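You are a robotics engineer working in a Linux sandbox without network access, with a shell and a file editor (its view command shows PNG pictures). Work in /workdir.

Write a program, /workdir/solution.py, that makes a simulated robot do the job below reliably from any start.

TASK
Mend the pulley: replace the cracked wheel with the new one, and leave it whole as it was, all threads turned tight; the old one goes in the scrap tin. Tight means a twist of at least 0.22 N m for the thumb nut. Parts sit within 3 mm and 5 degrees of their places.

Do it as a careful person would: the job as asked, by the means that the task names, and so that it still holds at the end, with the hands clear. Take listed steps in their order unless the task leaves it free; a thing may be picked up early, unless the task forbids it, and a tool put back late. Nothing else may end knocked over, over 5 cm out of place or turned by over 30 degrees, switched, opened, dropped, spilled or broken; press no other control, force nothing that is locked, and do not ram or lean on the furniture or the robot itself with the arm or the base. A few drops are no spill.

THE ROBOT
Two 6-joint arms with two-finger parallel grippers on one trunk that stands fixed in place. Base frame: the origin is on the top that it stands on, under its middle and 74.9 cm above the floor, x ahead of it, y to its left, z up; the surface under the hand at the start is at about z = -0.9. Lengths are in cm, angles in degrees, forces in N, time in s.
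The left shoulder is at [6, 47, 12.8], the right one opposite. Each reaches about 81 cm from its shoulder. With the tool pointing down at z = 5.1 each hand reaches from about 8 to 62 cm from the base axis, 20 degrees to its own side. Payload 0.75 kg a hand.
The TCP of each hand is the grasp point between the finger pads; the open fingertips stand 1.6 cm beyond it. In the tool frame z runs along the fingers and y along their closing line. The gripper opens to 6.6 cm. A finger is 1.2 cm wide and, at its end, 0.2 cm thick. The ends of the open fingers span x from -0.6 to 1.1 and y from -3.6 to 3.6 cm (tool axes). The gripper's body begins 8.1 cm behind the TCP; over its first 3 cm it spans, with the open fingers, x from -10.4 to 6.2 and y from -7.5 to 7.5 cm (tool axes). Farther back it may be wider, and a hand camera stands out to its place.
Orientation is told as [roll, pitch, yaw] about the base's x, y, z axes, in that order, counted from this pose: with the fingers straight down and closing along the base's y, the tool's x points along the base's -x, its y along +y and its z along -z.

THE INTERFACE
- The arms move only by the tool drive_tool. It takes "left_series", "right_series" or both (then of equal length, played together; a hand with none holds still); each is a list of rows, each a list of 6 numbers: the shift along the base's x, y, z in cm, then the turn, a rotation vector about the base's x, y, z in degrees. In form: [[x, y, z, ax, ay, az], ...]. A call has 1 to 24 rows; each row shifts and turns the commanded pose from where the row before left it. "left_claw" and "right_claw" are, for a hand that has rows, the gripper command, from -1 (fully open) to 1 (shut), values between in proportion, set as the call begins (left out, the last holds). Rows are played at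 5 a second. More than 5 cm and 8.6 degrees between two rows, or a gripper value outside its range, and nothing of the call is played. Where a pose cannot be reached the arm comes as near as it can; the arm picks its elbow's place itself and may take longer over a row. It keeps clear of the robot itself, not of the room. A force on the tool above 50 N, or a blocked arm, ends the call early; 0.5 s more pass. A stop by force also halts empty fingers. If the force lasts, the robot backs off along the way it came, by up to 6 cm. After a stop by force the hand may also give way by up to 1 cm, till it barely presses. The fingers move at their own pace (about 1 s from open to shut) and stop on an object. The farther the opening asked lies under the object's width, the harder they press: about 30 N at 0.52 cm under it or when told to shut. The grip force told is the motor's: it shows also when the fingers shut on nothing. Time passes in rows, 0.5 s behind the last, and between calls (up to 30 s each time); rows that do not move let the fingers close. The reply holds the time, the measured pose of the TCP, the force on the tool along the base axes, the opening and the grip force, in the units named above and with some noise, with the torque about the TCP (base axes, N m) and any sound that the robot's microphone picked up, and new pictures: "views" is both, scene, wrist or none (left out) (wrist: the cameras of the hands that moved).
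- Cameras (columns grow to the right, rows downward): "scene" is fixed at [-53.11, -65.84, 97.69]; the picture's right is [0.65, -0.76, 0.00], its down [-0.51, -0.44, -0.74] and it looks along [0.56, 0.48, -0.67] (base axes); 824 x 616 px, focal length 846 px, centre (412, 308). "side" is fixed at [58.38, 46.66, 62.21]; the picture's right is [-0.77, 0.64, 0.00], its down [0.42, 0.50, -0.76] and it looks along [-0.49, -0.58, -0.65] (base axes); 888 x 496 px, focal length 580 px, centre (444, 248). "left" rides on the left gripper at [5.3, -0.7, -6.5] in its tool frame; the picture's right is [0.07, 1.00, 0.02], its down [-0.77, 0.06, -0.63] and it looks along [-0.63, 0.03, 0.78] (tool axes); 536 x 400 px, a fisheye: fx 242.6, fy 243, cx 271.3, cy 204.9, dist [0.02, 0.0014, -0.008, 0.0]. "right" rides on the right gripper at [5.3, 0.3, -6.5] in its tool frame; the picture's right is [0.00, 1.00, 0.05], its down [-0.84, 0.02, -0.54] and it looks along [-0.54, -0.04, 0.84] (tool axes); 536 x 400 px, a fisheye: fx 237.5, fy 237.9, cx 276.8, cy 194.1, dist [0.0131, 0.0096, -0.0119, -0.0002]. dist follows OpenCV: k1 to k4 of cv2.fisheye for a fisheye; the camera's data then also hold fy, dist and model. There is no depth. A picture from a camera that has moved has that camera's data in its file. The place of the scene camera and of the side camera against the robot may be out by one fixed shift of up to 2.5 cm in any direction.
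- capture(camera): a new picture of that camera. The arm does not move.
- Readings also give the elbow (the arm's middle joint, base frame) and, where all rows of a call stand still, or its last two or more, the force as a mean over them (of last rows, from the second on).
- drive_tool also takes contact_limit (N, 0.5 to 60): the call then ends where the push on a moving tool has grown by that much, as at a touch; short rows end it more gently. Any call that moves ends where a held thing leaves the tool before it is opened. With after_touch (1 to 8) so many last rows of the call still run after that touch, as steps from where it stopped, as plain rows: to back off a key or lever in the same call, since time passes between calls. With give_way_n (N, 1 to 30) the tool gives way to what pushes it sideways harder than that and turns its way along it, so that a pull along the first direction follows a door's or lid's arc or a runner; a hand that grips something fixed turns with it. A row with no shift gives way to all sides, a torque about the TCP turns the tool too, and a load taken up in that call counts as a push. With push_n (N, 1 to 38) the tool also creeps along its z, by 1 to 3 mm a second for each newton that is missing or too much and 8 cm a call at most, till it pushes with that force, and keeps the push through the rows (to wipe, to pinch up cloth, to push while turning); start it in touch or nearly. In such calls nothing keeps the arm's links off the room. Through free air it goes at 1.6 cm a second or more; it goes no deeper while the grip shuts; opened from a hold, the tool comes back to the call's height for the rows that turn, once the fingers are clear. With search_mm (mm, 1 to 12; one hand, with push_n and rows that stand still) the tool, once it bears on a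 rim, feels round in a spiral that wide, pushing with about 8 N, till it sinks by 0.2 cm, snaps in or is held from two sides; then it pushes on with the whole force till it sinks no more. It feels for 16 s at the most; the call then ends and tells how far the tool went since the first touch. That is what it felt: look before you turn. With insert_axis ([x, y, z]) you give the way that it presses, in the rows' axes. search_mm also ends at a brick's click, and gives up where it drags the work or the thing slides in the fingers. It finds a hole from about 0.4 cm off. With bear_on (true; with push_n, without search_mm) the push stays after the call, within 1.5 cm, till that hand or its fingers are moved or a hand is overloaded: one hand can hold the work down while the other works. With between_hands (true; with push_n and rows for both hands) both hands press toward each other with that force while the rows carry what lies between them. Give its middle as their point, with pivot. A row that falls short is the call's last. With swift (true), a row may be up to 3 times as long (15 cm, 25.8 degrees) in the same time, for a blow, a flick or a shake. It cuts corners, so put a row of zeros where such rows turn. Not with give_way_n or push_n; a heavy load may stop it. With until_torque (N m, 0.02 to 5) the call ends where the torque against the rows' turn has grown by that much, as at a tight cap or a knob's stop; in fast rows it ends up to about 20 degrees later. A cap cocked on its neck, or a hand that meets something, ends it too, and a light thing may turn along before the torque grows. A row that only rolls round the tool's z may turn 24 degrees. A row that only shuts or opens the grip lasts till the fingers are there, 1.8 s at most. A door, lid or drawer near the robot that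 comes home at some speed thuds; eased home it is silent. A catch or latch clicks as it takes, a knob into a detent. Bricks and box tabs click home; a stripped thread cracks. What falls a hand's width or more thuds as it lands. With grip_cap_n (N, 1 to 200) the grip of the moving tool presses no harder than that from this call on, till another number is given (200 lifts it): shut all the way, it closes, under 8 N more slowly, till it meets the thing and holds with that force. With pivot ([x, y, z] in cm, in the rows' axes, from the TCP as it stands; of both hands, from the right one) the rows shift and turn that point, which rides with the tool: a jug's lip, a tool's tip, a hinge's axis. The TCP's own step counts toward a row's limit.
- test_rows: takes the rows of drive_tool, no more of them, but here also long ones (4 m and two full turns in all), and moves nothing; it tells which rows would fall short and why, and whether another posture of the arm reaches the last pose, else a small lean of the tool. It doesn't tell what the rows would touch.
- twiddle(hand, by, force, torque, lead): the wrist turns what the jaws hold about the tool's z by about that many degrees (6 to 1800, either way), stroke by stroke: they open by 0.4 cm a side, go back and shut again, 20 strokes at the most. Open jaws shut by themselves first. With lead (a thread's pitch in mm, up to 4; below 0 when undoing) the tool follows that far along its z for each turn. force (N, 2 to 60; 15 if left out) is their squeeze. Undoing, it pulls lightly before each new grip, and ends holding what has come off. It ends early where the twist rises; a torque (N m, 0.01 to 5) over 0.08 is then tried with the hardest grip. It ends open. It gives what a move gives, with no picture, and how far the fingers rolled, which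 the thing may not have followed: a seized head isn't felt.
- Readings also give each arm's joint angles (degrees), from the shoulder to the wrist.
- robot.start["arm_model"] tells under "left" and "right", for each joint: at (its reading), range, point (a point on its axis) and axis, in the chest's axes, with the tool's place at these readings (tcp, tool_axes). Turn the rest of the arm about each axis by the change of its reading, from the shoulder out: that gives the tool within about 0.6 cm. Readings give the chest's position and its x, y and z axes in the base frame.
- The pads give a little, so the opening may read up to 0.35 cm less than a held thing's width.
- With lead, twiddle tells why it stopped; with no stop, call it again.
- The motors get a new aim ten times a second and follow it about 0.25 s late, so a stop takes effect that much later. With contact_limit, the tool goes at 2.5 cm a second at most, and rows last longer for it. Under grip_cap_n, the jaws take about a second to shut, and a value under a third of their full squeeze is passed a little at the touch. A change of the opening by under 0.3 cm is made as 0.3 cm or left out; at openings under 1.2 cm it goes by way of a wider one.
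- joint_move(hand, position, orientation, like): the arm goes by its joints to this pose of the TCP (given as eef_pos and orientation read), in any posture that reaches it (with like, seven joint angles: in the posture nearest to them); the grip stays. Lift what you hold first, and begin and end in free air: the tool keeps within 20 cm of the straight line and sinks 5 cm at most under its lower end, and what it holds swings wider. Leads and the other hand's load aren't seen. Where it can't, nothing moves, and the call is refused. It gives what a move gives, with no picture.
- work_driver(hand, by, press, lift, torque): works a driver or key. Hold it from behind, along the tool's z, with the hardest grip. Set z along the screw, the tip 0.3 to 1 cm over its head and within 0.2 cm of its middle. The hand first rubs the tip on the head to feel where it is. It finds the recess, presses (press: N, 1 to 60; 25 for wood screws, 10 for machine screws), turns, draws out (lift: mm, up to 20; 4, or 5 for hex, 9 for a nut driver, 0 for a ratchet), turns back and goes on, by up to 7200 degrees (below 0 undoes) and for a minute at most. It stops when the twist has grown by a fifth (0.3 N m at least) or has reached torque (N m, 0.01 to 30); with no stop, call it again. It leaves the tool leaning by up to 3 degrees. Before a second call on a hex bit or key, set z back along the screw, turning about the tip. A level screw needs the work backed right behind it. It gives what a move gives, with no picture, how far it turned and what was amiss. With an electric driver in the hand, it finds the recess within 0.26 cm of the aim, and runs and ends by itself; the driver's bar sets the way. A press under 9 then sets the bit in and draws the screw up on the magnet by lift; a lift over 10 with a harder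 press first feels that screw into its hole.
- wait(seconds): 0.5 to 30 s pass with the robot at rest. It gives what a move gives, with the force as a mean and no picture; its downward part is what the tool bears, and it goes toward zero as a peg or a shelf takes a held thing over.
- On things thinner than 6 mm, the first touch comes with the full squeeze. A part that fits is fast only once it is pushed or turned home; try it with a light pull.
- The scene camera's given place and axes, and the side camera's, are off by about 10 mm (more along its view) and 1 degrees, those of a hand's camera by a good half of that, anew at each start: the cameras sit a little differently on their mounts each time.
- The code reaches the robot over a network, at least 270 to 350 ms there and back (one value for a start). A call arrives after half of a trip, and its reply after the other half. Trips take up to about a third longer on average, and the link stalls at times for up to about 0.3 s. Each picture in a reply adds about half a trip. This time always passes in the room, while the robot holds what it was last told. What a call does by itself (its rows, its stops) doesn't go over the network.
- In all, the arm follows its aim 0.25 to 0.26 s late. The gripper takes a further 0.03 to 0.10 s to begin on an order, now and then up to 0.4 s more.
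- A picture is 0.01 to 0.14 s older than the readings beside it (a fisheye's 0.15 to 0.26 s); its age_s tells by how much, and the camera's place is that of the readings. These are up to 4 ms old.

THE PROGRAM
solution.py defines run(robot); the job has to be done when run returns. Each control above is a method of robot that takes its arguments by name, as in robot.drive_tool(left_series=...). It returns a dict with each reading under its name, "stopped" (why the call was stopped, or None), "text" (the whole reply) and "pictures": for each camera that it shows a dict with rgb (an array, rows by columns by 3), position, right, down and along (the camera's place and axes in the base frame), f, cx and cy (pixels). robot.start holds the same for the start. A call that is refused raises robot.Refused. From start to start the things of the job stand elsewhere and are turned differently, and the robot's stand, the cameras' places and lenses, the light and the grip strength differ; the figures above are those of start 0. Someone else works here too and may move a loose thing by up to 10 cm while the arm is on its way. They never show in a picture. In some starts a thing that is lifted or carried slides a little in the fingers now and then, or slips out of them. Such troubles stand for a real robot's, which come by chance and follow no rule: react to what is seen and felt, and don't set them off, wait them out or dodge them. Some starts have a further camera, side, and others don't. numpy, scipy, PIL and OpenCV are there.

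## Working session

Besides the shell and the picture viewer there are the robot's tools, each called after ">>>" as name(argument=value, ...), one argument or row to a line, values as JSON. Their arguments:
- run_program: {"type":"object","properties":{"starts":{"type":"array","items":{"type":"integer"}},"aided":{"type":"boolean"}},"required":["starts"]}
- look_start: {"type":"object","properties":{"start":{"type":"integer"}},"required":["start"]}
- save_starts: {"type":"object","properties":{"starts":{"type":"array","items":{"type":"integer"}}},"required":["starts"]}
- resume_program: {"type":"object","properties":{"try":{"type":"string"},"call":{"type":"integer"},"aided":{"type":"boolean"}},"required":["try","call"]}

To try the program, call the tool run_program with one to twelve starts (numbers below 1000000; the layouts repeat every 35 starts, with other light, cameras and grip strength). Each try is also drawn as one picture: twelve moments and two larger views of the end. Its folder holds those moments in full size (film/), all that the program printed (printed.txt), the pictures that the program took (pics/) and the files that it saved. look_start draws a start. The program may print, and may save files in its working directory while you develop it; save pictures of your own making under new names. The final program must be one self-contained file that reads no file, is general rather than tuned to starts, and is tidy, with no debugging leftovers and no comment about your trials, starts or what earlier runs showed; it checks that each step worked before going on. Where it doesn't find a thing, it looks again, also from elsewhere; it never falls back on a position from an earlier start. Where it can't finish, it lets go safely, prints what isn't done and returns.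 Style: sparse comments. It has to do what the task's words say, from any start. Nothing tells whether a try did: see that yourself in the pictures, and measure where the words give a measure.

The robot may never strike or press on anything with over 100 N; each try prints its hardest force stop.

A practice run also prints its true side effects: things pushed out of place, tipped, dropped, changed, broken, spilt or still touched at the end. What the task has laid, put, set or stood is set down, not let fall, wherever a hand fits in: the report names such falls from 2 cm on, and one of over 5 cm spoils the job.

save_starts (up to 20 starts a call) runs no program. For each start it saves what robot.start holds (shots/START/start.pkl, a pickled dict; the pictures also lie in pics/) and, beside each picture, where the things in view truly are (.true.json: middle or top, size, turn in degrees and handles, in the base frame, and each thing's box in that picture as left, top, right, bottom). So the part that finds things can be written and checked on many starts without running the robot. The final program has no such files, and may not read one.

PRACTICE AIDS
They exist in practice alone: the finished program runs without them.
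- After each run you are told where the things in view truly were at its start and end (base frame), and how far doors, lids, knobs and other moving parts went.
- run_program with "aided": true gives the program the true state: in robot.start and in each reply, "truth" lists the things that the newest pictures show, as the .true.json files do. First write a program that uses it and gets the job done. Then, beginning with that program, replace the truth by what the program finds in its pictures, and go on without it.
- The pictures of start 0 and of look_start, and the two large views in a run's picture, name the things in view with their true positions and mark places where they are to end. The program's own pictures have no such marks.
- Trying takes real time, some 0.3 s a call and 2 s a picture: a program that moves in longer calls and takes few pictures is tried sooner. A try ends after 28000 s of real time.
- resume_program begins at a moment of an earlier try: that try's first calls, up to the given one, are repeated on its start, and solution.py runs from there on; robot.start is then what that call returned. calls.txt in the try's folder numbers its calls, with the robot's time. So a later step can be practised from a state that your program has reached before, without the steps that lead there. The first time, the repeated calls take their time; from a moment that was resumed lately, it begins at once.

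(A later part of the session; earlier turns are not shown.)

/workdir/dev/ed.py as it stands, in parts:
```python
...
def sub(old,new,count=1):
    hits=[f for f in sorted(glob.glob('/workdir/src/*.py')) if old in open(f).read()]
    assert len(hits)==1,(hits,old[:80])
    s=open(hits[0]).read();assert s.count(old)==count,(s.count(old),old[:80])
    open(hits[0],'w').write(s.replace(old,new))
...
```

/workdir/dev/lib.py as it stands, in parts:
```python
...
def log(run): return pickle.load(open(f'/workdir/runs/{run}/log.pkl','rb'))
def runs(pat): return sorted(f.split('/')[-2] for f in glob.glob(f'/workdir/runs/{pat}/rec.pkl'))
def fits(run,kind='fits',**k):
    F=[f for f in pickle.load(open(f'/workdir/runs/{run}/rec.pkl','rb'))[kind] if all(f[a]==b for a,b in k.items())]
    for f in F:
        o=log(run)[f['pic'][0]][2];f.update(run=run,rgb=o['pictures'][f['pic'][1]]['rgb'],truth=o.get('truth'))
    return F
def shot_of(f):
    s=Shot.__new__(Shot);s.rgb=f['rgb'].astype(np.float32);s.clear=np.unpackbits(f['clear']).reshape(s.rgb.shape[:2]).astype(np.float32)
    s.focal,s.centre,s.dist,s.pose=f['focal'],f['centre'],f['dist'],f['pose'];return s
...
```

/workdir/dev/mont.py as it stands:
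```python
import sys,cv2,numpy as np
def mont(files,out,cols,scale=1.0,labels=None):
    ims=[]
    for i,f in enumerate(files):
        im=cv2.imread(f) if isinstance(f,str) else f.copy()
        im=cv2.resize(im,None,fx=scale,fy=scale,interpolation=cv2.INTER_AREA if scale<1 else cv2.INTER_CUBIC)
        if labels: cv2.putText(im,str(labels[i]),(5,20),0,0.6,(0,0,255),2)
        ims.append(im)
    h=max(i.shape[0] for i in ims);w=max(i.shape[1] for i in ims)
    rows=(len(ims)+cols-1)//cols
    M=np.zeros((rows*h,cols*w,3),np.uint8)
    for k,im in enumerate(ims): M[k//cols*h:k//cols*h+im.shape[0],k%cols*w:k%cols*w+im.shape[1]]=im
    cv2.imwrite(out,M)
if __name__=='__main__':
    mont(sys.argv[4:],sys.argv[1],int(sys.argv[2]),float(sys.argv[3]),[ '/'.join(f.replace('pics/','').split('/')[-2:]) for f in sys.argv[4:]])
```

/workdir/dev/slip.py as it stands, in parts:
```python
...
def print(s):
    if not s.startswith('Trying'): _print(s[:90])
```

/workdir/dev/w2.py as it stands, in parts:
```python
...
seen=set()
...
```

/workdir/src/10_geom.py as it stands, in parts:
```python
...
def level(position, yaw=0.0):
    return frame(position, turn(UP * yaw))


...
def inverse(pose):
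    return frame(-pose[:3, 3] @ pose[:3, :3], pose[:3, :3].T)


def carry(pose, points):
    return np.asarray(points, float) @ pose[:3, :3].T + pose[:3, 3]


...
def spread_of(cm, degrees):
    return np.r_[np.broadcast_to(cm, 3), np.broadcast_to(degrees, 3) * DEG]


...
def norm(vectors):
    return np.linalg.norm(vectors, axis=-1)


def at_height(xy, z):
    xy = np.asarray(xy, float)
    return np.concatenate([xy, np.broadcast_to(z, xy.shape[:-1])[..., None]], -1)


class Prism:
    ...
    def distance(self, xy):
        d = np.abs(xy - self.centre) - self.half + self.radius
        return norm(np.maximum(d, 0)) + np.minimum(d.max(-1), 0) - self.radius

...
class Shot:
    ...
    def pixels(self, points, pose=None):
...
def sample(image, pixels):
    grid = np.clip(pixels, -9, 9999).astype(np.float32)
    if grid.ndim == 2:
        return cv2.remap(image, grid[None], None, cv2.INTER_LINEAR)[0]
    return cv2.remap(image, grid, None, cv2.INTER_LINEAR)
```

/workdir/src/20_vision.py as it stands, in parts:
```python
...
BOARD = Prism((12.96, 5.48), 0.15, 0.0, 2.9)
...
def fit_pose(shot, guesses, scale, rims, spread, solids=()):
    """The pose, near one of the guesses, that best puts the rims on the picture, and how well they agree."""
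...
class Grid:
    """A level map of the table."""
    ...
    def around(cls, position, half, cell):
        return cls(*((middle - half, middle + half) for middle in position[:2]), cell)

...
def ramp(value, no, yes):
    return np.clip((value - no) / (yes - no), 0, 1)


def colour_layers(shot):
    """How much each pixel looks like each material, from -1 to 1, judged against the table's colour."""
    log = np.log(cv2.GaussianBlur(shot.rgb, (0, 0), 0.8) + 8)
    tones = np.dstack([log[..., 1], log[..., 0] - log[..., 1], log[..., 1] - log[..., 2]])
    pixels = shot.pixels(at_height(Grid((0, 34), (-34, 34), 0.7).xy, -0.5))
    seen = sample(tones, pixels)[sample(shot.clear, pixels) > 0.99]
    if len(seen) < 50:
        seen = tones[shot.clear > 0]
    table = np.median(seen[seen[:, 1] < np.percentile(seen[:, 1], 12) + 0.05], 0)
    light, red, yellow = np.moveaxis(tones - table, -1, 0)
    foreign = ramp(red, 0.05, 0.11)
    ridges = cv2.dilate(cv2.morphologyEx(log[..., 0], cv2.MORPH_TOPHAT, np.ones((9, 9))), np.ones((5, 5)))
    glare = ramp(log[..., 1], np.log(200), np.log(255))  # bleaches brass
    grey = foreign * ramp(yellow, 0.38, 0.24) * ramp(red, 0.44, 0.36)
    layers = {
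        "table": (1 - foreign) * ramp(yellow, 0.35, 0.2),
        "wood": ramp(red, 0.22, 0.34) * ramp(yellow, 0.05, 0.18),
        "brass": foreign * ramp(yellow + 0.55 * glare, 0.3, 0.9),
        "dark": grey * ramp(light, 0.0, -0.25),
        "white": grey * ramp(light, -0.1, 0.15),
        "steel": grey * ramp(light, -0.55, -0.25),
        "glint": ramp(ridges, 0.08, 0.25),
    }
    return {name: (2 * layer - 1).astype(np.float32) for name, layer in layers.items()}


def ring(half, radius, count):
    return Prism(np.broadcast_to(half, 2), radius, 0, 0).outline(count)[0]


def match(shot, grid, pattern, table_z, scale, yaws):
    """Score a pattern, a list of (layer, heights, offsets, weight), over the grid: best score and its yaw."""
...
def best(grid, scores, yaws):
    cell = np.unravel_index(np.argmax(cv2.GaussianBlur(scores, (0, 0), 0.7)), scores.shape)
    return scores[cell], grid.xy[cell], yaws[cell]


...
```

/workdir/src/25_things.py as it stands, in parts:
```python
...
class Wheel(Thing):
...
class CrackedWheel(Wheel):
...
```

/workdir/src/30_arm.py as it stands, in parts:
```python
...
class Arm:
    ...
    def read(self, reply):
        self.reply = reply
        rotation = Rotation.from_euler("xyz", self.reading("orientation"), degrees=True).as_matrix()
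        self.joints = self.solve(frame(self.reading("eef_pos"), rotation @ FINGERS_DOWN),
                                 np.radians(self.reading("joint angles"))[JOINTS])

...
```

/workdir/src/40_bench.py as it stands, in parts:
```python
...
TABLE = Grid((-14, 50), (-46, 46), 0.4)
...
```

```bash
cd /workdir && cat dev/n.sh dev/pic.py; grep -n "cracked" runs/029_start281/notes.txt | cut -c1-220; grep -n "cracked" runs/029_start289/notes.txt | cut -c1-220
```

```text
#!/bin/bash
# n.sh RUN grep-args : compact notes
r=$1; shift
sed 's/ lag=\[[^]]*\]//; s/ p=\[[^]]*\]//; s/; the commanded pose.*//; s/ t=[0-9]*\]/]/; s/  */ /g; s/\[ /[/g; s/ \]/]/g' /workdir/runs/$r/notes.txt | grep -v "${X:-travel}" | grep "$@" | cut -c1-${W:-190}
exec(open('/workdir/dev/lib.py').read())
ims=[];labs=[]
for a in sys.argv[1:]:
    if '_' in a: r=a;continue
    for c,p in log(r)[int(a)][2]['pictures'].items(): ims.append(bgr(p['rgb']));labs.append(f'{r} {a} {c}')
mont(ims,'/tmp/w.png',min(len(ims),2 if len(ims)==4 else 3),labels=labs)
101:[190 t=368] STEP put the cracked wheel in the tin
103:[191 t=372] best_yaw cracked wheel [17.84  0.39  5.13  0.25] 0.43
107:[197 t=383] close_on cracked wheel [0.65] [17.84  0.09  3.33] [ 0.01  0.01 -0.01 -0.    0.   -0.  ]
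110:[212 t=402] grasp cracked wheel 0.71 [0.34 0.08 1.75] [ 0.19 -0.    1.9 ] [ 0.05 -0.07] -0.00
111:[212 t=402] grasp cracked wheel 0.69 [ 0.19 -0.    1.9 ] [0.2  0.   1.89] [-0.   -0.08] -0.00
114:[214 t=407] best_yaw cracked wheel [ 33.1  -26.25   1.9    0.3 ] 1.27
116:[216 t=412] grasp cracked wheel 1.00 [0.2  0.   1.89] [ 0.2  -0.02  1.88] [-1.   -0.07] -0.00
117:[216 t=412] grasp cracked wheel 0.99 [ 0.2  -0.02  1.88] [ 0.17 -0.02  1.92] [-0.03  0.11] -0.00
118:[228 t=427] set_down cracked wheel -0.01 p=[ 33.16 -26.29   1.94] roll=17.3 lag=[-0.08  1.46  0.48  0.   -0.51  0.03] F=[-2.0, -1.2, 14.8] Tz=0.13 w=5.11 g=33.1 
119:[232 t=434] recognise cracked wheel 0.46 0 [ 32.93 -26.56   0.02] [ 32.93 -26.56   0.02] -0.00
120:[232 t=434] standing cracked wheel 0.36 [17.3  -9.21] 5.00
121:[232 t=434] not recognised cracked wheel [np.float64(0.45775130987167356)]
123:[234 t=438] recognise cracked wheel 0.71 0.67 [ 32.8  -26.8    0.02] [ 32.93 -26.69   0.02] -0.00
101:[189 t=372] STEP put the cracked wheel in the tin
102:[189 t=372] best_yaw cracked wheel [16.88  6.7   5.03 -0.24] 0.43
106:[195 t=385] close_on cracked wheel [0.61] [16.87  7.    3.23] [-0.06 -0.11 -0.02  0.    0.   -0.  ]
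109:[209 t=404] grasp cracked wheel 0.88 [0.27 0.09 1.82] [0.15 0.01 1.85] [-0.73 -0.14] -0.00
110:[209 t=404] grasp cracked wheel 0.85 [0.15 0.01 1.85] [0.13 0.01 1.88] [-0.03  0.04] 0.00
111:[209 t=404] lay_down cracked wheel [15.39 -6.03  1.49 -0.15] 1.95
113:[211 t=408] grasp cracked wheel 0.93 [0.13 0.01 1.88] [ 0.16 -0.    1.84] [-1.01 -0.08] 0.00
114:[211 t=408] grasp cracked wheel 0.93 [ 0.16 -0.    1.84] [0.13 0.01 1.88] [-0.04  0.13] 0.00
115:[223 t=424] set_down cracked wheel -0.03 p=[15.29 -6.    1.47] roll=-8.7 lag=[ 0.09  1.19  0.37  0.08 -0.49  0.13] F=[2.2, -5.3, 10.6] Tz=-0.11 w=5.1 g=32.6 
117:[227 t=434] best_yaw cracked wheel [15.47 -5.62  1.38 -0.28] 1.91
119:[230 t=441] recognise cracked wheel 0.69 0.97 [15.52 -5.68 -0.38] [15.52 -5.58 -0.38] -0.00
120:[232 t=444] close_on cracked wheel [1.] [15.52 -5.58 -0.38] [ 0.26 -0.03 -0.16 -0.    0.   -0.  ]
123:[246 t=463] grasp cracked wheel 0.90 [0.34 0.02 1.87] [0.31 0.01 1.87] [-1.09 -0.58] -0.00
124:[246 t=463] grasp cracked wheel 0.85 [0.31 0.01 1.87] [0.25 0.01 1.93] [-0.03 -0.46] 0.00
127:[248 t=468] best_yaw cracked wheel [ 28.42 -11.5    1.85  -0.29] 1.32
129:[250 t=472] grasp cracked wheel 0.94 [0.25 0.01 1.93] [0.28 0.   1.91] [-0.72 -0.55] 0.00
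130:[250 t=472] grasp cracked wheel 0.83 [0.28 0.   1.91] [ 0.24 -0.    1.95] [-0.03 -0.32] 0.00
131:[263 t=489] set_down cracked wheel -0.16 p=[ 28.62 -11.33   1.73] roll=-16.6 lag=[-0.15  1.12  1.14  0.13 -0.97  0.12] F=[0.5, 0.9, 12.6] Tz=0.13 w=5.06 g=33.1 
132:[267 t=495] recognise cracked wheel 0.43 0 [ 28.07 -11.48  -0.09] [ 28.07 -11.48  -0.09] -0.00
133:[267 t=495] standing cracked wheel 0.56 [19.85 -1.63] 0.00
134:[267 t=495] not recognised cracked wheel [np.float64(0.42983618974685667)]
136:[269 t=500] recognise cracked wheel 0.45 0 [ 27.2  -11.2   -0.09] [ 27.2  -11.2   -0.09] -0.00
137:[269 t=500] standing cracked wheel 0.37 [ 36.54 -41.78] 60.00
138:[269 t=500] not recognised cracked wheel [np.float64(0.44577679634094236)]
140:[271 t=505] recognise cracked wheel 0.49 0 [ 27.6  -11.6   -0.09] [ 27.6  -11.6   -0.09] -0.00
141:[271 t=505] standing cracked wheel 0.35 [29.95 33.29] 105.00
142:[271 t=505] not recognised cracked wheel [np.float64(0.4882269263267517)]
145:[274 t=515] recognise cracked wheel 0.45 0 [20.   1.2  2.3] [20.   1.2  2.3] -0.00
146:[274 t=515] standing cracked wheel 0.57 [19.22 22.8 ] 5.00
147:[274 t=515] not recognised cracked wheel [np.float64(0.44983760118484495)]
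150:[277 t=524] recognise cracked wheel 0.49 0 [ 27.6  -11.6   -0.09] [ 27.6  -11.6   -0.09] -0.00
151:[277 t=524] standing cracked wheel 0.54 [17.17 -1.77] 0.00
152:[277 t=524] not recognised cracked wheel [np.float64(0.49011067152023313)]
154:[279 t=529] recognise cracked wheel 0.54 0.64 [ 28.4  -11.2   -0.09] [ 28.33 -10.74  -0.09] -0.00
```

```bash
cd /workdir && python dev/pic.py 029_start281 232 029_start289 267 269 279 && grep -h "recognise cracked" runs/029*/notes.txt runs/030*/notes.txt | cut -c1-110; cat dev/lib.py
```

```text
[242 t=479] recognise cracked wheel 0.85 0.99 [ 15.1  -25.25  -0.54] [ 15.17 -25.28  -0.54] -0.00
[232 t=434] recognise cracked wheel 0.46 0 [ 32.93 -26.56   0.02] [ 32.93 -26.56   0.02] -0.00
[234 t=438] recognise cracked wheel 0.71 0.67 [ 32.8  -26.8    0.02] [ 32.93 -26.69   0.02] -0.00
[293 t=514] recognise cracked wheel 0.83 0.79 [ 21.05 -17.7   -0.7 ] [ 21.16 -17.72  -0.7 ] 0.00
[232 t=430] recognise cracked wheel 1.00 1.00 [16.03 -5.7  -0.66] [16.07 -5.71 -0.66] 0.00
[268 t=482] recognise cracked wheel 0.85 0.94 [ 30.98 -16.62  -0.36] [ 31.21 -16.7   -0.36] 0.00
[243 t=464] recognise cracked wheel 0.75 0.96 [ 8.4  -4.95 -0.53] [ 8.4  -5.07 -0.53] 0.00
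[281 t=523] recognise cracked wheel 0.73 0.78 [ 31.8  -24.47  -0.23] [ 31.85 -24.51  -0.23] 0.00
[232 t=443] recognise cracked wheel 0.99 0.86 [26.28  1.92 -1.35] [26.15  1.79 -1.35] -180.00
[270 t=500] recognise cracked wheel 0.83 0.99 [ 19.41 -14.15  -1.05] [ 19.38 -14.17  -1.05] 0.00
[259 t=488] recognise cracked wheel 0.89 1.00 [29.91  0.8   0.13] [30.    0.72  0.13] 0.00
[295 t=542] recognise cracked wheel 0.68 0.97 [ 25.97 -21.33   0.43] [ 25.9  -21.46   0.43] 0.00
[231 t=442] recognise cracked wheel 0.99 0.83 [28.78 -1.62 -0.48] [28.78 -1.77 -0.48] 180.00
[237 t=451] recognise cracked wheel 1.00 0.88 [28.38 -8.17 -0.48] [28.35 -8.25 -0.48] 180.00
[240 t=456] recognise cracked wheel 1.00 0.89 [28.25 -8.35 -0.48] [28.24 -8.26 -0.48] -180.00
[276 t=511] recognise cracked wheel 0.82 0.82 [ 26.39 -20.56  -0.17] [ 26.66 -20.3   -0.18] 0.00
[218 t=404] recognise cracked wheel 0.85 0.94 [  0.76 -25.53  -0.09] [  0.66 -25.41  -0.09] -180.00
[230 t=441] recognise cracked wheel 0.69 0.97 [15.52 -5.68 -0.38] [15.52 -5.58 -0.38] -0.00
[267 t=495] recognise cracked wheel 0.43 0 [ 28.07 -11.48  -0.09] [ 28.07 -11.48  -0.09] -0.00
[269 t=500] recognise cracked wheel 0.45 0 [ 27.2  -11.2   -0.09] [ 27.2  -11.2   -0.09] -0.00
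[271 t=505] recognise cracked wheel 0.49 0 [ 27.6  -11.6   -0.09] [ 27.6  -11.6   -0.09] -0.00
[274 t=515] recognise cracked wheel 0.45 0 [20.   1.2  2.3] [20.   1.2  2.3] -0.00
[277 t=524] recognise cracked wheel 0.49 0 [ 27.6  -11.6   -0.09] [ 27.6  -11.6   -0.09] -0.00
[279 t=529] recognise cracked wheel 0.54 0.64 [ 28.4  -11.2   -0.09] [ 28.33 -10.74  -0.09] -0.00
[243 t=452] recognise cracked wheel 0.85 0.89 [ 18.72 -25.7   -0.09] [ 18.87 -25.72  -0.09] 0.00
[251 t=462] recognise cracked wheel 0.85 0.85 [  8.33 -22.39  -0.45] [  8.18 -22.37  -0.45] -180.00
[301 t=555] recognise cracked wheel 0.85 0.97 [ 24.6  -23.75  -0.37] [ 24.77 -23.76  -0.37] 0.00
[343 t=609] recognise cracked wheel 1.00 0.81 [25.21 -1.59 -0.57] [25.38 -1.7  -0.58] -180.00
[379 t=662] recognise cracked wheel 0.85 0.89 [ 11.7  -20.82  -0.28] [ 11.74 -20.78  -0.28] 0.00
[223 t=434] recognise cracked wheel 1.00 0.71 [31.41 -0.31 -0.24] [31.52 -0.24 -0.24] -180.00
[260 t=492] recognise cracked wheel 0.33 0 [ 24.63 -12.83   0.06] [ 24.63 -12.83   0.06] -0.00
[262 t=497] recognise cracked wheel 0.67 0.54 [ 24.4  -12.8    0.06] [ 24.54 -12.82   0.06] -0.00
[243 t=479] recognise cracked wheel 0.85 0.75 [ 15.08 -28.26  -0.72] [ 15.23 -28.27  -0.72] -180.00
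[351 t=632] recognise cracked wheel 0.85 1.00 [ 16.61 -25.45  -1.04] [ 16.75 -25.56  -1.04] -0.00
[220 t=423] recognise cracked wheel 0.97 0.76 [ 25.77 -13.75  -0.95] [ 25.81 -13.7   -0.95] 0.00
[223 t=428] recognise cracked wheel 0.95 0.85 [ 25.71 -13.8   -0.95] [ 25.78 -13.6   -0.95] 0.00
[248 t=468] recognise cracked wheel 0.40 0 [ 25.3  -44.09  -0.95] [ 25.3  -44.09  -0.95] -0.00
[250 t=472] recognise cracked wheel 0.85 0.69 [ 24.8  -44.    -0.95] [ 24.98 -44.48  -0.95] 0.00
[253 t=477] recognise cracked wheel 1.00 0.81 [ 24.88 -44.58  -0.95] [ 24.83 -44.6   -0.95] 0.00
[278 t=515] recognise cracked wheel 1.00 0.93 [ 26.25 -42.08  -0.95] [ 26.18 -42.06  -0.95] -0.00
[281 t=519] recognise cracked wheel 1.00 0.83 [ 26.08 -42.16  -0.95] [ 26.11 -42.1   -0.95] 0.00
[287 t=528] recognise cracked wheel 1.00 0.72 [ 31.41 -41.9   -0.95] [ 31.49 -41.93  -0.95] 0.00
[290 t=532] recognise cracked wheel 1.00 0.90 [ 31.69 -42.03  -0.95] [ 31.61 -41.9   -0.95] -0.00
[326 t=585] recognise cracked wheel 0.84 0.75 [ 19.5  -26.29  -0.65] [ 19.59 -26.26  -0.65] 0.00
[242 t=471] recognise cracked wheel 0.85 0.78 [ 21.26 -15.65  -0.07] [ 21.17 -15.8   -0.07] 0.00
[283 t=525] recognise cracked wheel 0.99 0.94 [ 8.63 -6.95 -0.56] [ 8.88 -6.91 -0.56] -0.00
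[320 t=581] recognise cracked wheel 0.76 0.86 [ 18.34 -20.83  -0.26] [ 18.3  -20.68  -0.27] -0.00
[338 t=612] recognise cracked wheel 1.00 1.00 [23.02  2.78 -1.01] [23.17  2.83 -1.01] 0.00
[375 t=670] recognise cracked wheel 0.79 0.82 [11.81 17.81 -0.71] [11.81 17.94 -0.71] -0.00
[275 t=530] recognise cracked wheel 0.61 0.89 [ 16.6  -14.01  -0.15] [ 16.61 -13.86  -0.15] 180.00
[261 t=475] recognise cracked wheel 1.00 0.85 [29.87 -0.44 -0.56] [30.01 -0.36 -0.56] -0.00
[297 t=527] recognise cracked wheel 0.85 0.81 [ 27.03 -20.97  -0.26] [ 27.13 -20.84  -0.26] 0.00
[265 t=496] recognise cracked wheel 0.76 1.00 [27.52  2.43 -0.84] [27.4   2.58 -0.84] -0.00
[302 t=553] recognise cracked wheel 0.63 0.92 [22.08 16.3  -0.54] [22.03 16.33 -0.54] 0.00
import os;os.environ["OPENBLAS_NUM_THREADS"]="1"
import glob,json,pickle,sys,time
sys.path.insert(0,'/workdir/dev')
for _f in sorted(glob.glob('/workdir/src/*.py')): exec(compile(open(_f).read(),_f,'exec'))
from mont import mont
np.set_printoptions(precision=2,suppress=True,linewidth=200)
def truth(i):
    T={}
    for j in (i%35,i%35+35):
      for f in glob.glob(f'/workdir/shots/{j}/pics/*.true.json'):
        for t in json.load(open(f))['things']:
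            if 'centre' not in t:
                T.setdefault(t['name'],dict(t,centre=t['top']));continue
            n=t['name']
            if n=='wheel': n='new' if t['centre'][2]<2 else 'good'
            T[n]=t
    T['s']=T['pulley strap']['size'][0]/13.2;T['z0']=T['new']['foot_top_z'][0]
    T['B']=level([*T['pulley strap']['centre'][:2],T['z0']],(T['pulley strap']['yaw']%180)*DEG)
    return T
def start(i): return pickle.load(open(f'/workdir/shots/{i}/start.pkl','rb'))
def bgr(x): return np.clip(x[...,::-1],0,255).astype(np.uint8).copy()
def note(*a): pass
import functools
@functools.lru_cache(1)
def log(run): return pickle.load(open(f'/workdir/runs/{run}/log.pkl','rb'))
def runs(pat): return sorted(f.split('/')[-2] for f in glob.glob(f'/workdir/runs/{pat}/rec.pkl'))
def fits(run,kind='fits',**k):
    F=[f for f in pickle.load(open(f'/workdir/runs/{run}/rec.pkl','rb'))[kind] if all(f[a]==b for a,b in k.items())]
    for f in F:
        o=log(run)[f['pic'][0]][2];f.update(run=run,rgb=o['pictures'][f['pic'][1]]['rgb'],truth=o.get('truth'))
    return F
def shot_of(f):
    s=Shot.__new__(Shot);s.rgb=f['rgb'].astype(np.float32);s.clear=np.unpackbits(f['clear']).reshape(s.rgb.shape[:2]).astype(np.float32)
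    s.focal,s.centre,s.dist,s.pose=f['focal'],f['centre'],f['dist'],f['pose'];return s
def draw(shot,pose,scale,rims,solids=(),zoom=3,reach=3,size=None):
    view=view_from(shot.pose,pose,scale);e=rim_edges(shot,view,rims,solids,reach)
    im=cv2.resize(bgr(shot.rgb*(0.75+0.25*shot.clear[...,None])),None,fx=zoom,fy=zoom,interpolation=cv2.INTER_CUBIC)
    allp=[]
    for prism,_,count in rims:
        xy,n=prism.outline(count);facing=np.sum((view[:2,3]-xy)*n,1)>0
        for p in shot.pixels(at_height(xy,np.where(facing,prism.low,prism.high)),view):
            allp.append(p);cv2.circle(im,tuple(((p+.5)*zoom).round().astype(int).tolist()),1,(0,0,255),-1)
    for p,m in zip(e.found,e.misses(view)): cv2.circle(im,tuple(((p+.5)*zoom).round().astype(int).tolist()),1,(0,255,0) if abs(m)<1.2 else (255,0,255),-1)
    a=np.clip((np.min(allp,0)-15)*zoom,0,None).astype(int);b=((np.max(allp,0)+15)*zoom).astype(int)
    im=im[a[1]:b[1],a[0]:b[0]]
    if size and im.size: k=size/max(im.shape[:2]);im=cv2.resize(im,None,fx=k,fy=k,interpolation=cv2.INTER_AREA if k<1 else cv2.INTER_CUBIC)
    return im
```

View /tmp/w.png

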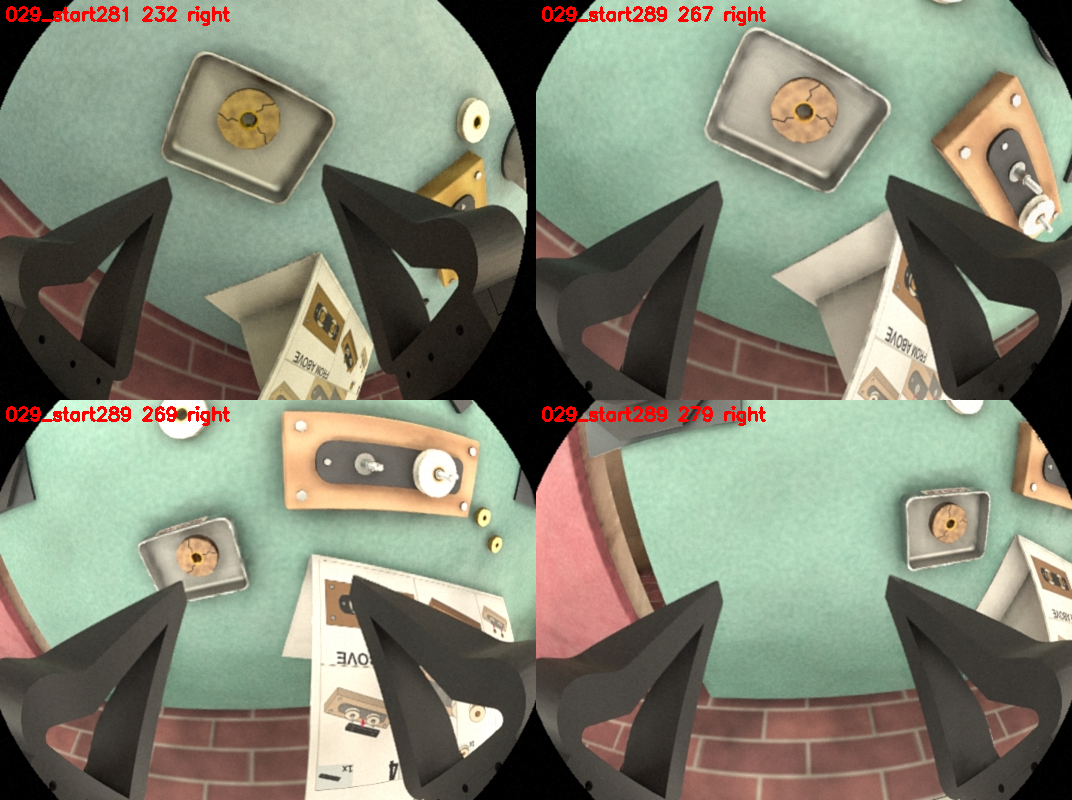

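```bash
cd /workdir && cat dev/dbg.py 2>/dev/null | head -80; ls dev; cat dev/data.py dev/ev.py; ls /tmp/data | head -3; ls /tmp/data | wc -l
```

```text
a1.py
a2.py
a3.py
a4.py
a5.py
arm1.py
ba0.pkl
base.py
build.py
c1.py
c2.py
c3.py
c4.py
c5.py
c6.py
c7.py
c8.py
calls.py
cam.py
d1.py
d2.py
data.py
e0.py
e1.py
e2.py
e3.py
e4.py
e5.py
e6.py
ed.py
ev.py
fits.pkl
kin.py
lib.py
log.py
map.py
mont.py
mounts.pkl
moved.py
n.sh
pic.py
plan.py
plan2.py
plan3.py
r1.py
rec.py
recog.py
replay.py
resume.py
s1.py
sinks.py
slip.py
slips.py
slips2.py
summ.py
t1.py
tight.py
tin.py
w1.py
w2.py
w3.py
w4.py
w5.py
w6.py
z.py
"""collect shots with truth -> /tmp/data/RUN.pkl"""
exec(open('/workdir/dev/lib.py').read())
os.makedirs('/tmp/data',exist_ok=True)
for r in sum([runs(p) for p in sys.argv[1:]],[]):
    F=[f for f in fits(r,'shots') if f['truth'] and f['masked']]
    pickle.dump(F,open(f'/tmp/data/{r}.pkl','wb'));print(r,len(F),end='; ')
exec(open('/workdir/dev/lib.py').read())
from multiprocessing import Pool
R1,R2=ring(1.0,1.0,12),ring(2.2,2.2,16)
def one(p):
    out=[];last={}
    for f in pickle.load(open(p,'rb'))[10:70:2]:
        s=shot_of(f);z=f['bench'][2,3];sc=f['scale'];L=s.layers
        log=np.log(cv2.GaussianBlur(s.rgb,(0,0),.8)+8)
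        px=s.pixels(at_height(Grid((0,34),(-34,34),.7).xy,-.5));ok=(sample(s.clear,px)>.99)&(sample(L['table'],px)>.5)
        if ok.sum()<20: continue
        yel=log[...,1]-log[...,2];yel=yel-np.median(sample(yel,px)[ok])
        red=log[...,0]-log[...,1];red=red-np.median(sample(red,px)[ok]);fo=ramp(red,.05,.11)
        glare=ramp(log[...,1],np.log(200),np.log(255))
        L['b2']=(2*fo*ramp(yel+.55*glare,.3,.9)-1).astype(np.float32)
        L['b3']=(2*fo*ramp(yel*(1+2*glare),.25,.75)-1).astype(np.float32)
        g=Grid.around(s.pose[:3,3],22,.35);M=[]
        for name,h,o in (('table',[1.6],R1),('table',[0,1.6],R2),*[(k,[1.6],r) for k in ('brass','b2','b3') for r in (R1,R2)]):
            M.append(cv2.GaussianBlur(match(s,g,[(name,h,o,1)],z,sc,[0])[0],(0,0),.5))
        M=np.dstack(M).astype(np.float16);N=[t for t in f['truth'] if t['name']=='thumb nut' and 'centre' in t]
        gp=s.pixels(at_height(g.xy,z+1.6));far=(np.abs(g.xy[...,1])<46)&(g.xy[...,0]>-14)&(g.xy[...,0]<50);T=[]
        for t in N:
            c=np.array(t['centre']);e=s.pose[:3,3];c2=e+(c-e)*(z+1.6-e[2])/(c[2]-e[2]);d=norm(g.xy-c2[:2]);far&=d>(5 if c[2]<3 else 9)
            if c[2]<z+2.5 and t['tilt'] in(0,180) and (d<2.5).any() and sample(s.clear,gp[d<3.5]).min()>.99: T.append(M[d<2.5])
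        C=M[far];C=C[(C[:,0]<.3)|(C[:,2]>-.5)]
        out.append((f['run'],f['call'],T,np.unique(C.round(1),axis=0)))
    return out
with Pool(2) as P: O=sum(P.map(one,sorted(glob.glob('/tmp/data/0*.pkl'))),[])
pickle.dump(O,open('/tmp/ev.pkl','wb'));print(len(O))
021_start100.pkl
021_start101.pkl
021_start102.pkl
56
```

```bash
cd /workdir && cat dev/rec.py; cat > dev/cw.py <<'EOF'
"""collect the shots in which the cracked wheel was sought -> /tmp/cw.pkl"""
exec(open('/workdir/dev/lib.py').read())
import re
from multiprocessing import Pool
def one(r):
    out=[]
    try: notes=open(f'/workdir/runs/{r}/notes.txt').read().splitlines()
    except: return out
    L=[l for l in notes if '] recognise cracked' in l]
    if not L: return out
    try: F=fits(r,'shots')
    except Exception as e: return out
    for l in L:
        c=int(l[1:].split()[0]); v=[float(x) for x in re.findall(r'-?\d+\.?\d*',l.split('wheel')[1])]
        f=[f for f in F if f['call']==c and f['masked']]
        if f: out.append(dict(f[-1],score=v[0],agree=v[1],at=np.array(v[5:8]),truth=None))
    return out
with Pool(2,maxtasksperchild=4) as P: O=sum(P.map(one,runs('02[1-9]*')+runs('030*'),chunksize=1),[])
pickle.dump(O,open('/tmp/cw.pkl','wb'));print(len(O))
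EOF
time python dev/cw.py
```

```text
REC = dict(shots=[], fits=[])
def _hook():
    import sys
    def pack(shot, **k):
        return dict(pic=shot.pic, clear=np.packbits(shot.clear > 0), focal=shot.focal, centre=shot.centre, dist=shot.dist, pose=shot.pose.copy(), call=len(Log.me.log) - 1, **k)
    init, fp, sh, look, jinit = Shot.__init__, fit_pose, Arm.shot, Job.look, Job.__init__
    def job_init(s, r):
        REC['job'] = s; jinit(s, r)
    def shot_init(s, picture, pose=None):
        init(s, picture, pose)
        s.pic = next(((i, c) for i in reversed(range(len(Log.me.log))) for c, p in (Log.me.log[i][2].get('pictures') or {}).items() if p is picture), None)
    def arm_shot(s, *a):
        shot = sh(s, *a); b = REC['job'].bench
        if b.pose is not None:
            REC['shots'] = [x for x in REC['shots'] if x['pic'] != shot.pic] + [pack(shot, bench=b.pose, scale=b.scale, held=s.held and s.held.name, masked=not s.held)]
        return shot
    def job_look(s, arm):
        shot = look(s, arm); REC['shots'][-1].update(clear=np.packbits(shot.clear > 0), masked=True)
        return shot
    def fit_pose_(shot, guesses, scale, rims, spread, *a, **k):
        r = fp(shot, guesses, scale, rims, spread, *a, **k); fr = sys._getframe(1)
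        th = next((fr.f_locals[k] for k in ('thing', 'part', 'nut', 'self') if k in fr.f_locals), None)
        REC['fits'].append(pack(shot, where=fr.f_code.co_name, outer=fr.f_back.f_code.co_name, name=getattr(th, 'name', 'pulley'), seated=getattr(th, 'seated', None), guesses=guesses, scale=scale, spread=spread, result=r))
        return r
    Shot.__init__, Arm.shot, Job.look, Job.__init__ = shot_init, arm_shot, job_look, job_init
    globals()['fit_pose'] = fit_pose_
_hook()
def save_rec(path='rec.pkl'):
    pickle.dump(dict(shots=REC['shots'], fits=REC['fits']), open(path, 'wb'))
215
real	0m3.802s
user	0m2.233s
sys	0m3.127s
```

```bash
cd /workdir && cat > dev/cw2.py <<'EOF'
exec(open('/workdir/dev/lib.py').read())
O=pickle.load(open('/tmp/cw.pkl','rb'))
rows=[]
for f in O:
    s=shot_of(f);log_=np.log(cv2.GaussianBlur(s.rgb,(0,0),.8)+8)
    tones=np.dstack([log_[...,1],log_[...,0]-log_[...,1],log_[...,1]-log_[...,2]])
    px=s.pixels(at_height(Grid((0,34),(-34,34),.7).xy,-.5));seen=sample(tones,px)[sample(s.clear,px)>.99]
    if len(seen)<50: seen=tones[s.clear>0]
    table=np.median(seen[seen[:,1]<np.percentile(seen[:,1],12)+.05],0)
    g=lambda r:np.median(sample(tones,s.pixels(at_height(r*f['scale'],1.5)+f['at'])),0)-table
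    dz=f['at'][2]-f['bench'][2,3]
    rows.append((f['score'],f['run'],f['call'],f['agree'],round(dz,2),g(Wheel.face),g(ring(3.8,3.8,24)),table))
rows.sort(key=lambda r:r[0])
for r in rows[:42]: print(*r)
good=[r for r in rows if r[3]>.6]
for nm,S in (('tin',[r for r in good if .2<r[4]<.4]),('table',[r for r in good if abs(r[4])<.1])):
    print(nm,len(S));print(np.percentile([r[5] for r in S],[0,5,50,95,100],axis=0).T);print(np.percentile([r[6] for r in S],[0,5,50,95,100],axis=0).T)
    print('sum',np.percentile([r[5][1:].sum() for r in S],[0,5,50,95,100]),np.percentile([r[6][1:].sum() for r in S],[0,5,50,95,100]))
EOF
python dev/cw2.py
```

```text
0.33 030_start259 260 0.0 0.3 [-0.06  0.3   0.32] [-0.11  0.19  0.04] [ 5.49 -0.16  0.13]
0.4 030_start262 248 0.0 -0.0 [-5.22  0.18 -0.05] [-5.22  0.18 -0.05] [ 5.22 -0.18  0.05]
0.43 029_start289 267 0.0 0.29 [-0.15  0.41  0.14] [-0.11  0.22 -0.03] [ 5.3  -0.18  0.14]
0.45 029_start289 269 0.0 0.29 [-0.2   0.41  0.14] [-0.19  0.21 -0.04] [ 5.39 -0.18  0.14]
0.45 029_start289 274 0.0 2.68 [-0.11  0.48  0.24] [-0.13  0.08  0.01] [ 5.18 -0.22  0.05]
0.46 029_start281 232 0.0 0.3 [-0.34  0.3   0.48] [-0.24  0.15  0.06] [ 5.3  -0.11  0.12]
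0.49 029_start289 271 0.0 0.29 [-0.21  0.41  0.14] [-0.16  0.22 -0.04] [ 5.36 -0.19  0.14]
0.49 029_start289 277 0.0 0.29 [-0.21  0.41  0.15] [-0.19  0.22 -0.04] [ 5.32 -0.19  0.14]
0.5 022_start80 294 0.99 0.25 [-0.01  0.36  0.41] [-0.03  0.2   0.04] [ 5.03 -0.12 -0.03]
0.51 022_start86 254 0.18 2.77 [-0.23  0.46  0.48] [-0.59  0.24  0.07] [ 5.32 -0.26  0.12]
0.51 022_start86 460 0.25 2.75 [-0.14  0.45  0.63] [-0.22  0.16  0.02] [ 4.96 -0.24  0.06]
0.52 022_start86 283 0.24 2.78 [-0.23  0.46  0.49] [-0.63  0.25  0.06] [ 5.29 -0.26  0.12]
0.52 022_start86 312 0.19 2.78 [-0.22  0.46  0.49] [-0.62  0.24  0.08] [ 5.33 -0.26  0.12]
0.52 022_start86 315 0.26 2.75 [-0.14  0.46  0.63] [-0.22  0.16  0.02] [ 5.08 -0.24  0.06]
0.52 022_start86 370 0.22 2.78 [-0.24  0.47  0.5 ] [-0.66  0.25  0.07] [ 5.2  -0.26  0.12]
0.52 022_start86 399 0.21 2.76 [-0.24  0.46  0.48] [-0.56  0.24  0.06] [ 5.3  -0.26  0.12]
0.52 022_start86 402 0.19 2.75 [-0.13  0.45  0.63] [-0.22  0.16  0.02] [ 5.04 -0.24  0.06]
0.52 022_start86 428 0.22 2.78 [-0.25  0.47  0.5 ] [-0.62  0.25  0.06] [ 5.2  -0.26  0.12]
0.53 022_start86 341 0.22 2.78 [-0.22  0.46  0.49] [-0.61  0.24  0.06] [ 5.33 -0.26  0.12]
0.53 022_start86 431 0.21 2.76 [-0.15  0.45  0.63] [-0.22  0.16  0.02] [ 5.1  -0.24  0.06]
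0.53 022_start86 457 0.22 2.78 [-0.26  0.47  0.5 ] [-0.61  0.24  0.06] [ 5.21 -0.26  0.12]
0.54 022_start86 257 0.24 2.75 [-0.13  0.45  0.63] [-0.24  0.16  0.01] [ 5.07 -0.24  0.06]
0.54 022_start86 286 0.22 2.75 [-0.13  0.45  0.63] [-0.21  0.16  0.02] [ 5.11 -0.24  0.06]
0.54 022_start86 344 0.22 2.75 [-0.15  0.45  0.62] [-0.23  0.16  0.02] [ 5.02 -0.24  0.06]
0.54 022_start86 453 0.21 2.77 [-0.18  0.47  0.5 ] [-0.63  0.24  0.08] [ 5.27 -0.26  0.12]
0.54 023_start171 320 0.15 3.06 [0.14 0.36 0.33] [-0.2   0.14  0.03] [ 4.99 -0.15 -0.02]
0.54 023_start171 436 0.15 3.06 [0.15 0.37 0.33] [-0.2   0.13  0.03] [ 4.87 -0.16 -0.02]
0.54 029_start289 279 0.64 0.29 [-0.22  0.41  0.15] [-0.26  0.23 -0.03] [ 5.39 -0.19  0.14]
0.55 022_start86 373 0.21 2.76 [-0.17  0.45  0.63] [-0.21  0.16  0.02] [ 5.03 -0.24  0.06]
0.55 022_start86 462 0.29 2.74 [-0.18  0.44  0.59] [-0.15  0.07  0.01] [ 5.08 -0.24  0.06]
0.55 023_start171 291 0.15 3.06 [0.14 0.37 0.34] [-0.21  0.13  0.02] [ 4.91 -0.15 -0.02]
0.55 023_start171 378 0.18 3.06 [0.14 0.36 0.34] [-0.18  0.14  0.03] [ 4.95 -0.15 -0.02]
0.56 022_start86 308 0.22 2.77 [-0.19  0.47  0.5 ] [-0.66  0.24  0.07] [ 5.23 -0.26  0.12]
0.56 022_start86 375 0.28 2.75 [-0.19  0.45  0.59] [-0.15  0.06  0.01] [ 5.   -0.25  0.06]
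0.56 022_start86 377 0.32 2.75 [-0.26  0.47  0.65] [-0.24  0.16  0.04] [ 5.02 -0.24  0.07]
0.56 023_start171 349 0.17 3.06 [0.14 0.37 0.34] [-0.19  0.12  0.03] [ 4.87 -0.15 -0.02]
0.56 023_start171 353 0.24 3.06 [0.18 0.36 0.35] [-0.29  0.32  0.21] [ 4.87 -0.16 -0.02]
0.56 023_start171 407 0.15 3.06 [0.12 0.37 0.34] [-0.2   0.12  0.03] [ 4.92 -0.15 -0.02]
0.56 023_start171 411 0.29 3.06 [0.19 0.37 0.35] [-0.29  0.33  0.21] [ 4.88 -0.16 -0.02]
0.56 023_start171 440 0.24 3.06 [0.18 0.37 0.34] [-0.29  0.32  0.22] [ 4.86 -0.16 -0.02]
0.56 023_start171 465 0.14 3.06 [0.15 0.36 0.34] [-0.2   0.13  0.02] [ 4.96 -0.15 -0.02]
0.56 023_start171 469 0.24 3.06 [0.2  0.37 0.34] [-0.31  0.32  0.22] [ 4.86 -0.16 -0.02]
tin 40
[[-0.31 -0.26 -0.06  0.1   0.16]
 [ 0.32  0.33  0.39  0.45  0.47]
 [ 0.15  0.18  0.35  0.51  0.54]]
[[-0.32 -0.26 -0.06  0.21  0.27]
 [ 0.14  0.17  0.2   0.24  0.27]
 [-0.06 -0.04  0.04  0.09  0.12]]
sum [0.54 0.56 0.74 0.89 0.98] [0.16 0.17 0.23 0.31 0.32]
table 42
[[-0.25 -0.24 -0.1   0.08  0.15]
 [ 0.31  0.32  0.38  0.43  0.46]
 [ 0.14  0.18  0.39  0.5   0.54]]
[[-0.43 -0.3  -0.12 -0.03 -0.02]
 [-0.02 -0.02  0.    0.02  0.04]
 [-0.01 -0.    0.01  0.02  0.04]]
sum [0.54 0.58 0.78 0.87 0.92] [-0.03 -0.02  0.    0.03  0.08]
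```

```bash
cd /workdir && cat dev/ed.py && python - <<'EOF'
exec(open('/workdir/dev/ed.py').read())
sub('"wood": ramp(red, 0.22, 0.34) * ramp(yellow, 0.05, 0.18),','"wood": ramp(red + yellow, 0.37, 0.52) * ramp(red, 0.18, 0.27) * ramp(yellow, 0.02, 0.11),')
EOF
cat > dev/cw3.py <<'EOF'
exec(open('/workdir/dev/lib.py').read())
O=pickle.load(open('/tmp/cw.pkl','rb'))
rows=[]
for f in O:
    s=shot_of(f);z=f['at'][2];dz=z-f['bench'][2,3];g=Grid.around(f['at'],3,.3)
    pat=[r for r in CrackedWheel.pattern if abs(dz)<.1 or r[0]!='table']
    sc=best(g,*match(s,g,pat,z,f['scale'],[0]))[0]-.15*(dz>.1)
    # false matches at table level
    S,Y=match(s,TABLE,CrackedWheel.pattern,f['bench'][2,3],f['scale'],[0])
    loc=carry(inverse(f['bench']),at_height(TABLE.xy,0))[...,:2]/f['scale']
    S[(norm(TABLE.xy-f['at'][:2])<6)|(BOARD.distance(loc)<0)]=-1
    fs,xy,_=best(TABLE,S,Y)
    ag=fit_pose(s,[level([*xy,f['bench'][2,3]])],f['scale'],CrackedWheel.rims,spread_of((1,1,.01),.01))[1]
    rows.append((f['score'],sc,f['agree'],dz,fs,ag,f['run'],f['call'],xy))
R=np.array([r[:6] for r in rows])
for nm,m in (('tin',(R[:,3]>.2)&(R[:,3]<.4)),('table',abs(R[:,3])<.1),('high',R[:,3]>1)):
    print(nm,m.sum(),np.percentile(R[m,0],[0,5,25,50,95,100]),np.percentile(R[m,1],[0,5,25,50,95,100]))
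print(np.percentile(R[:,4],[50,90,99,100]),np.percentile(R[:,5],[50,90,99,100]))
for r in sorted(rows,key=lambda r:-r[4])[:10]: print(np.array(r[:6]),*r[6:])
print()
for r in sorted([r for r in rows if r[3]>1],key=lambda r:-r[1])[:10]: print(np.array(r[:6]),*r[6:])
EOF
python dev/cw3.py
```

```text
import glob
def sub(old,new,count=1):
    hits=[f for f in sorted(glob.glob('/workdir/src/*.py')) if old in open(f).read()]
    assert len(hits)==1,(hits,old[:80])
    s=open(hits[0]).read();assert s.count(old)==count,(s.count(old),old[:80])
    open(hits[0],'w').write(s.replace(old,new))
def between(a,b,new):
    """replace from the start of a up to (not including) b"""
    hits=[f for f in sorted(glob.glob('/workdir/src/*.py')) if a in open(f).read()]
    assert len(hits)==1,(hits,a)
    s=open(hits[0]).read();assert s.count(a)==1,a
    i=s.index(a);j=len(s) if b is None else s.index(b,i+1)
    open(hits[0],'w').write(s[:i]+new+s[j:])
tin 48 [0.33 0.45 0.7  0.84 0.85 0.85] [0.49 0.52 0.57 0.6  0.63 0.63]
table 43 [0.4  0.7  0.92 1.   1.   1.  ] [0.26 0.54 0.6  0.65 0.71 0.71]
high 117 [0.45 0.52 0.56 0.59 0.65 0.65] [0.34 0.35 0.41 0.52 0.6  0.63]
[0.34 0.47 0.57 0.6 ] [0.14 0.81 0.98 0.98]
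[1.   0.58 0.85 0.   0.6  0.17] 023_start145 310 [-11.6   9.6]
[ 0.92  0.65  0.9  -0.    0.59  0.15] 023_start141 257 [ -6.8 -22.8]
[1.   0.58 0.82 0.   0.58 0.15] 023_start145 294 [-11.6  10. ]
[0.85 0.57 0.94 0.3  0.56 0.21] 029_start288 218 [ -8.4 -33.2]
[0.99 0.58 0.86 0.   0.53 0.14] 029_start285 232 [-11.6   9.2]
[0.93 0.54 0.97 0.03 0.51 0.12] 022_start104 246 [-11.2  16. ]
[0.61 0.54 0.28 2.78 0.49 0.86] 022_start86 451 [ 17.2 -25.6]
[0.65 0.59 0.29 2.76 0.49 0.92] 022_start86 333 [ 17.2 -25.6]
[0.65 0.58 0.35 2.78 0.49 0.98] 022_start86 246 [ 17.2 -25.2]
[0.59 0.48 0.21 2.77 0.49 0.68] 022_start86 337 [ 17.2 -25.6]

[0.56 0.63 0.32 2.75 0.36 0.26] 022_start86 377 [ 32.8 -18. ]
[0.62 0.63 0.32 2.76 0.46 0.75] 022_start86 389 [ 17.2 -25.2]
[0.6  0.63 0.18 2.76 0.42 0.65] 022_start86 397 [ 17.2 -25.2]
[0.62 0.63 0.29 2.76 0.46 0.71] 022_start86 302 [ 17.2 -25.2]
[0.58 0.62 0.35 2.75 0.38 0.26] 022_start86 406 [ 32.8 -18. ]
[0.6  0.61 0.28 2.76 0.28 0.  ] 022_start86 466 [20.4 35.6]
[0.62 0.6  0.32 2.77 0.48 0.71] 022_start86 244 [ 17.2 -25.2]
[0.6  0.6  0.32 2.76 0.42 0.62] 022_start86 252 [ 17.2 -25.2]
[0.59 0.6  0.35 2.76 0.28 0.  ] 022_start86 263 [20.4 36. ]
[0.62 0.6  0.33 2.76 0.46 0.72] 022_start86 273 [ 17.2 -25.2]
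```

```bash
cd /workdir && sed -i "s/Grid.around(f\['at'\],3,.3)/Grid.around(f['at'],7,.3)/" dev/cw3.py && python dev/cw3.py | sed -n '1,4p;15,30p'
```

```text
tin 48 [0.33 0.45 0.7  0.84 0.85 0.85] [0.73 0.8  0.84 0.85 0.85 0.85]
table 43 [0.4  0.7  0.92 1.   1.   1.  ] [0.43 0.82 0.99 1.   1.   1.  ]
high 117 [0.45 0.52 0.56 0.59 0.65 0.65] [0.5  0.51 0.58 0.6  0.65 0.66]
[0.34 0.47 0.57 0.6 ] [0.14 0.81 0.98 0.98]

[0.6  0.66 0.31 2.76 0.29 0.  ] 022_start86 379 [20.4 35.6]
[0.62 0.66 0.29 2.76 0.47 0.7 ] 022_start86 447 [ 17.2 -25.2]
[0.62 0.65 0.32 2.77 0.48 0.71] 022_start86 244 [ 17.2 -25.2]
[0.62 0.65 0.32 2.76 0.46 0.75] 022_start86 389 [ 17.2 -25.2]
[0.6  0.65 0.28 2.76 0.28 0.  ] 022_start86 466 [20.4 35.6]
[0.62 0.65 0.28 2.76 0.46 0.66] 022_start86 418 [ 17.2 -25.2]
[0.59 0.65 0.27 2.76 0.28 0.  ] 022_start86 292 [20.4 36. ]
[0.62 0.65 0.32 2.76 0.48 0.72] 022_start86 360 [ 17.2 -25.2]
[0.62 0.65 0.31 2.77 0.47 0.71] 022_start86 331 [ 17.2 -25.2]
[0.6  0.64 0.27 2.76 0.3  0.  ] 022_start86 350 [20.4 35.6]
```

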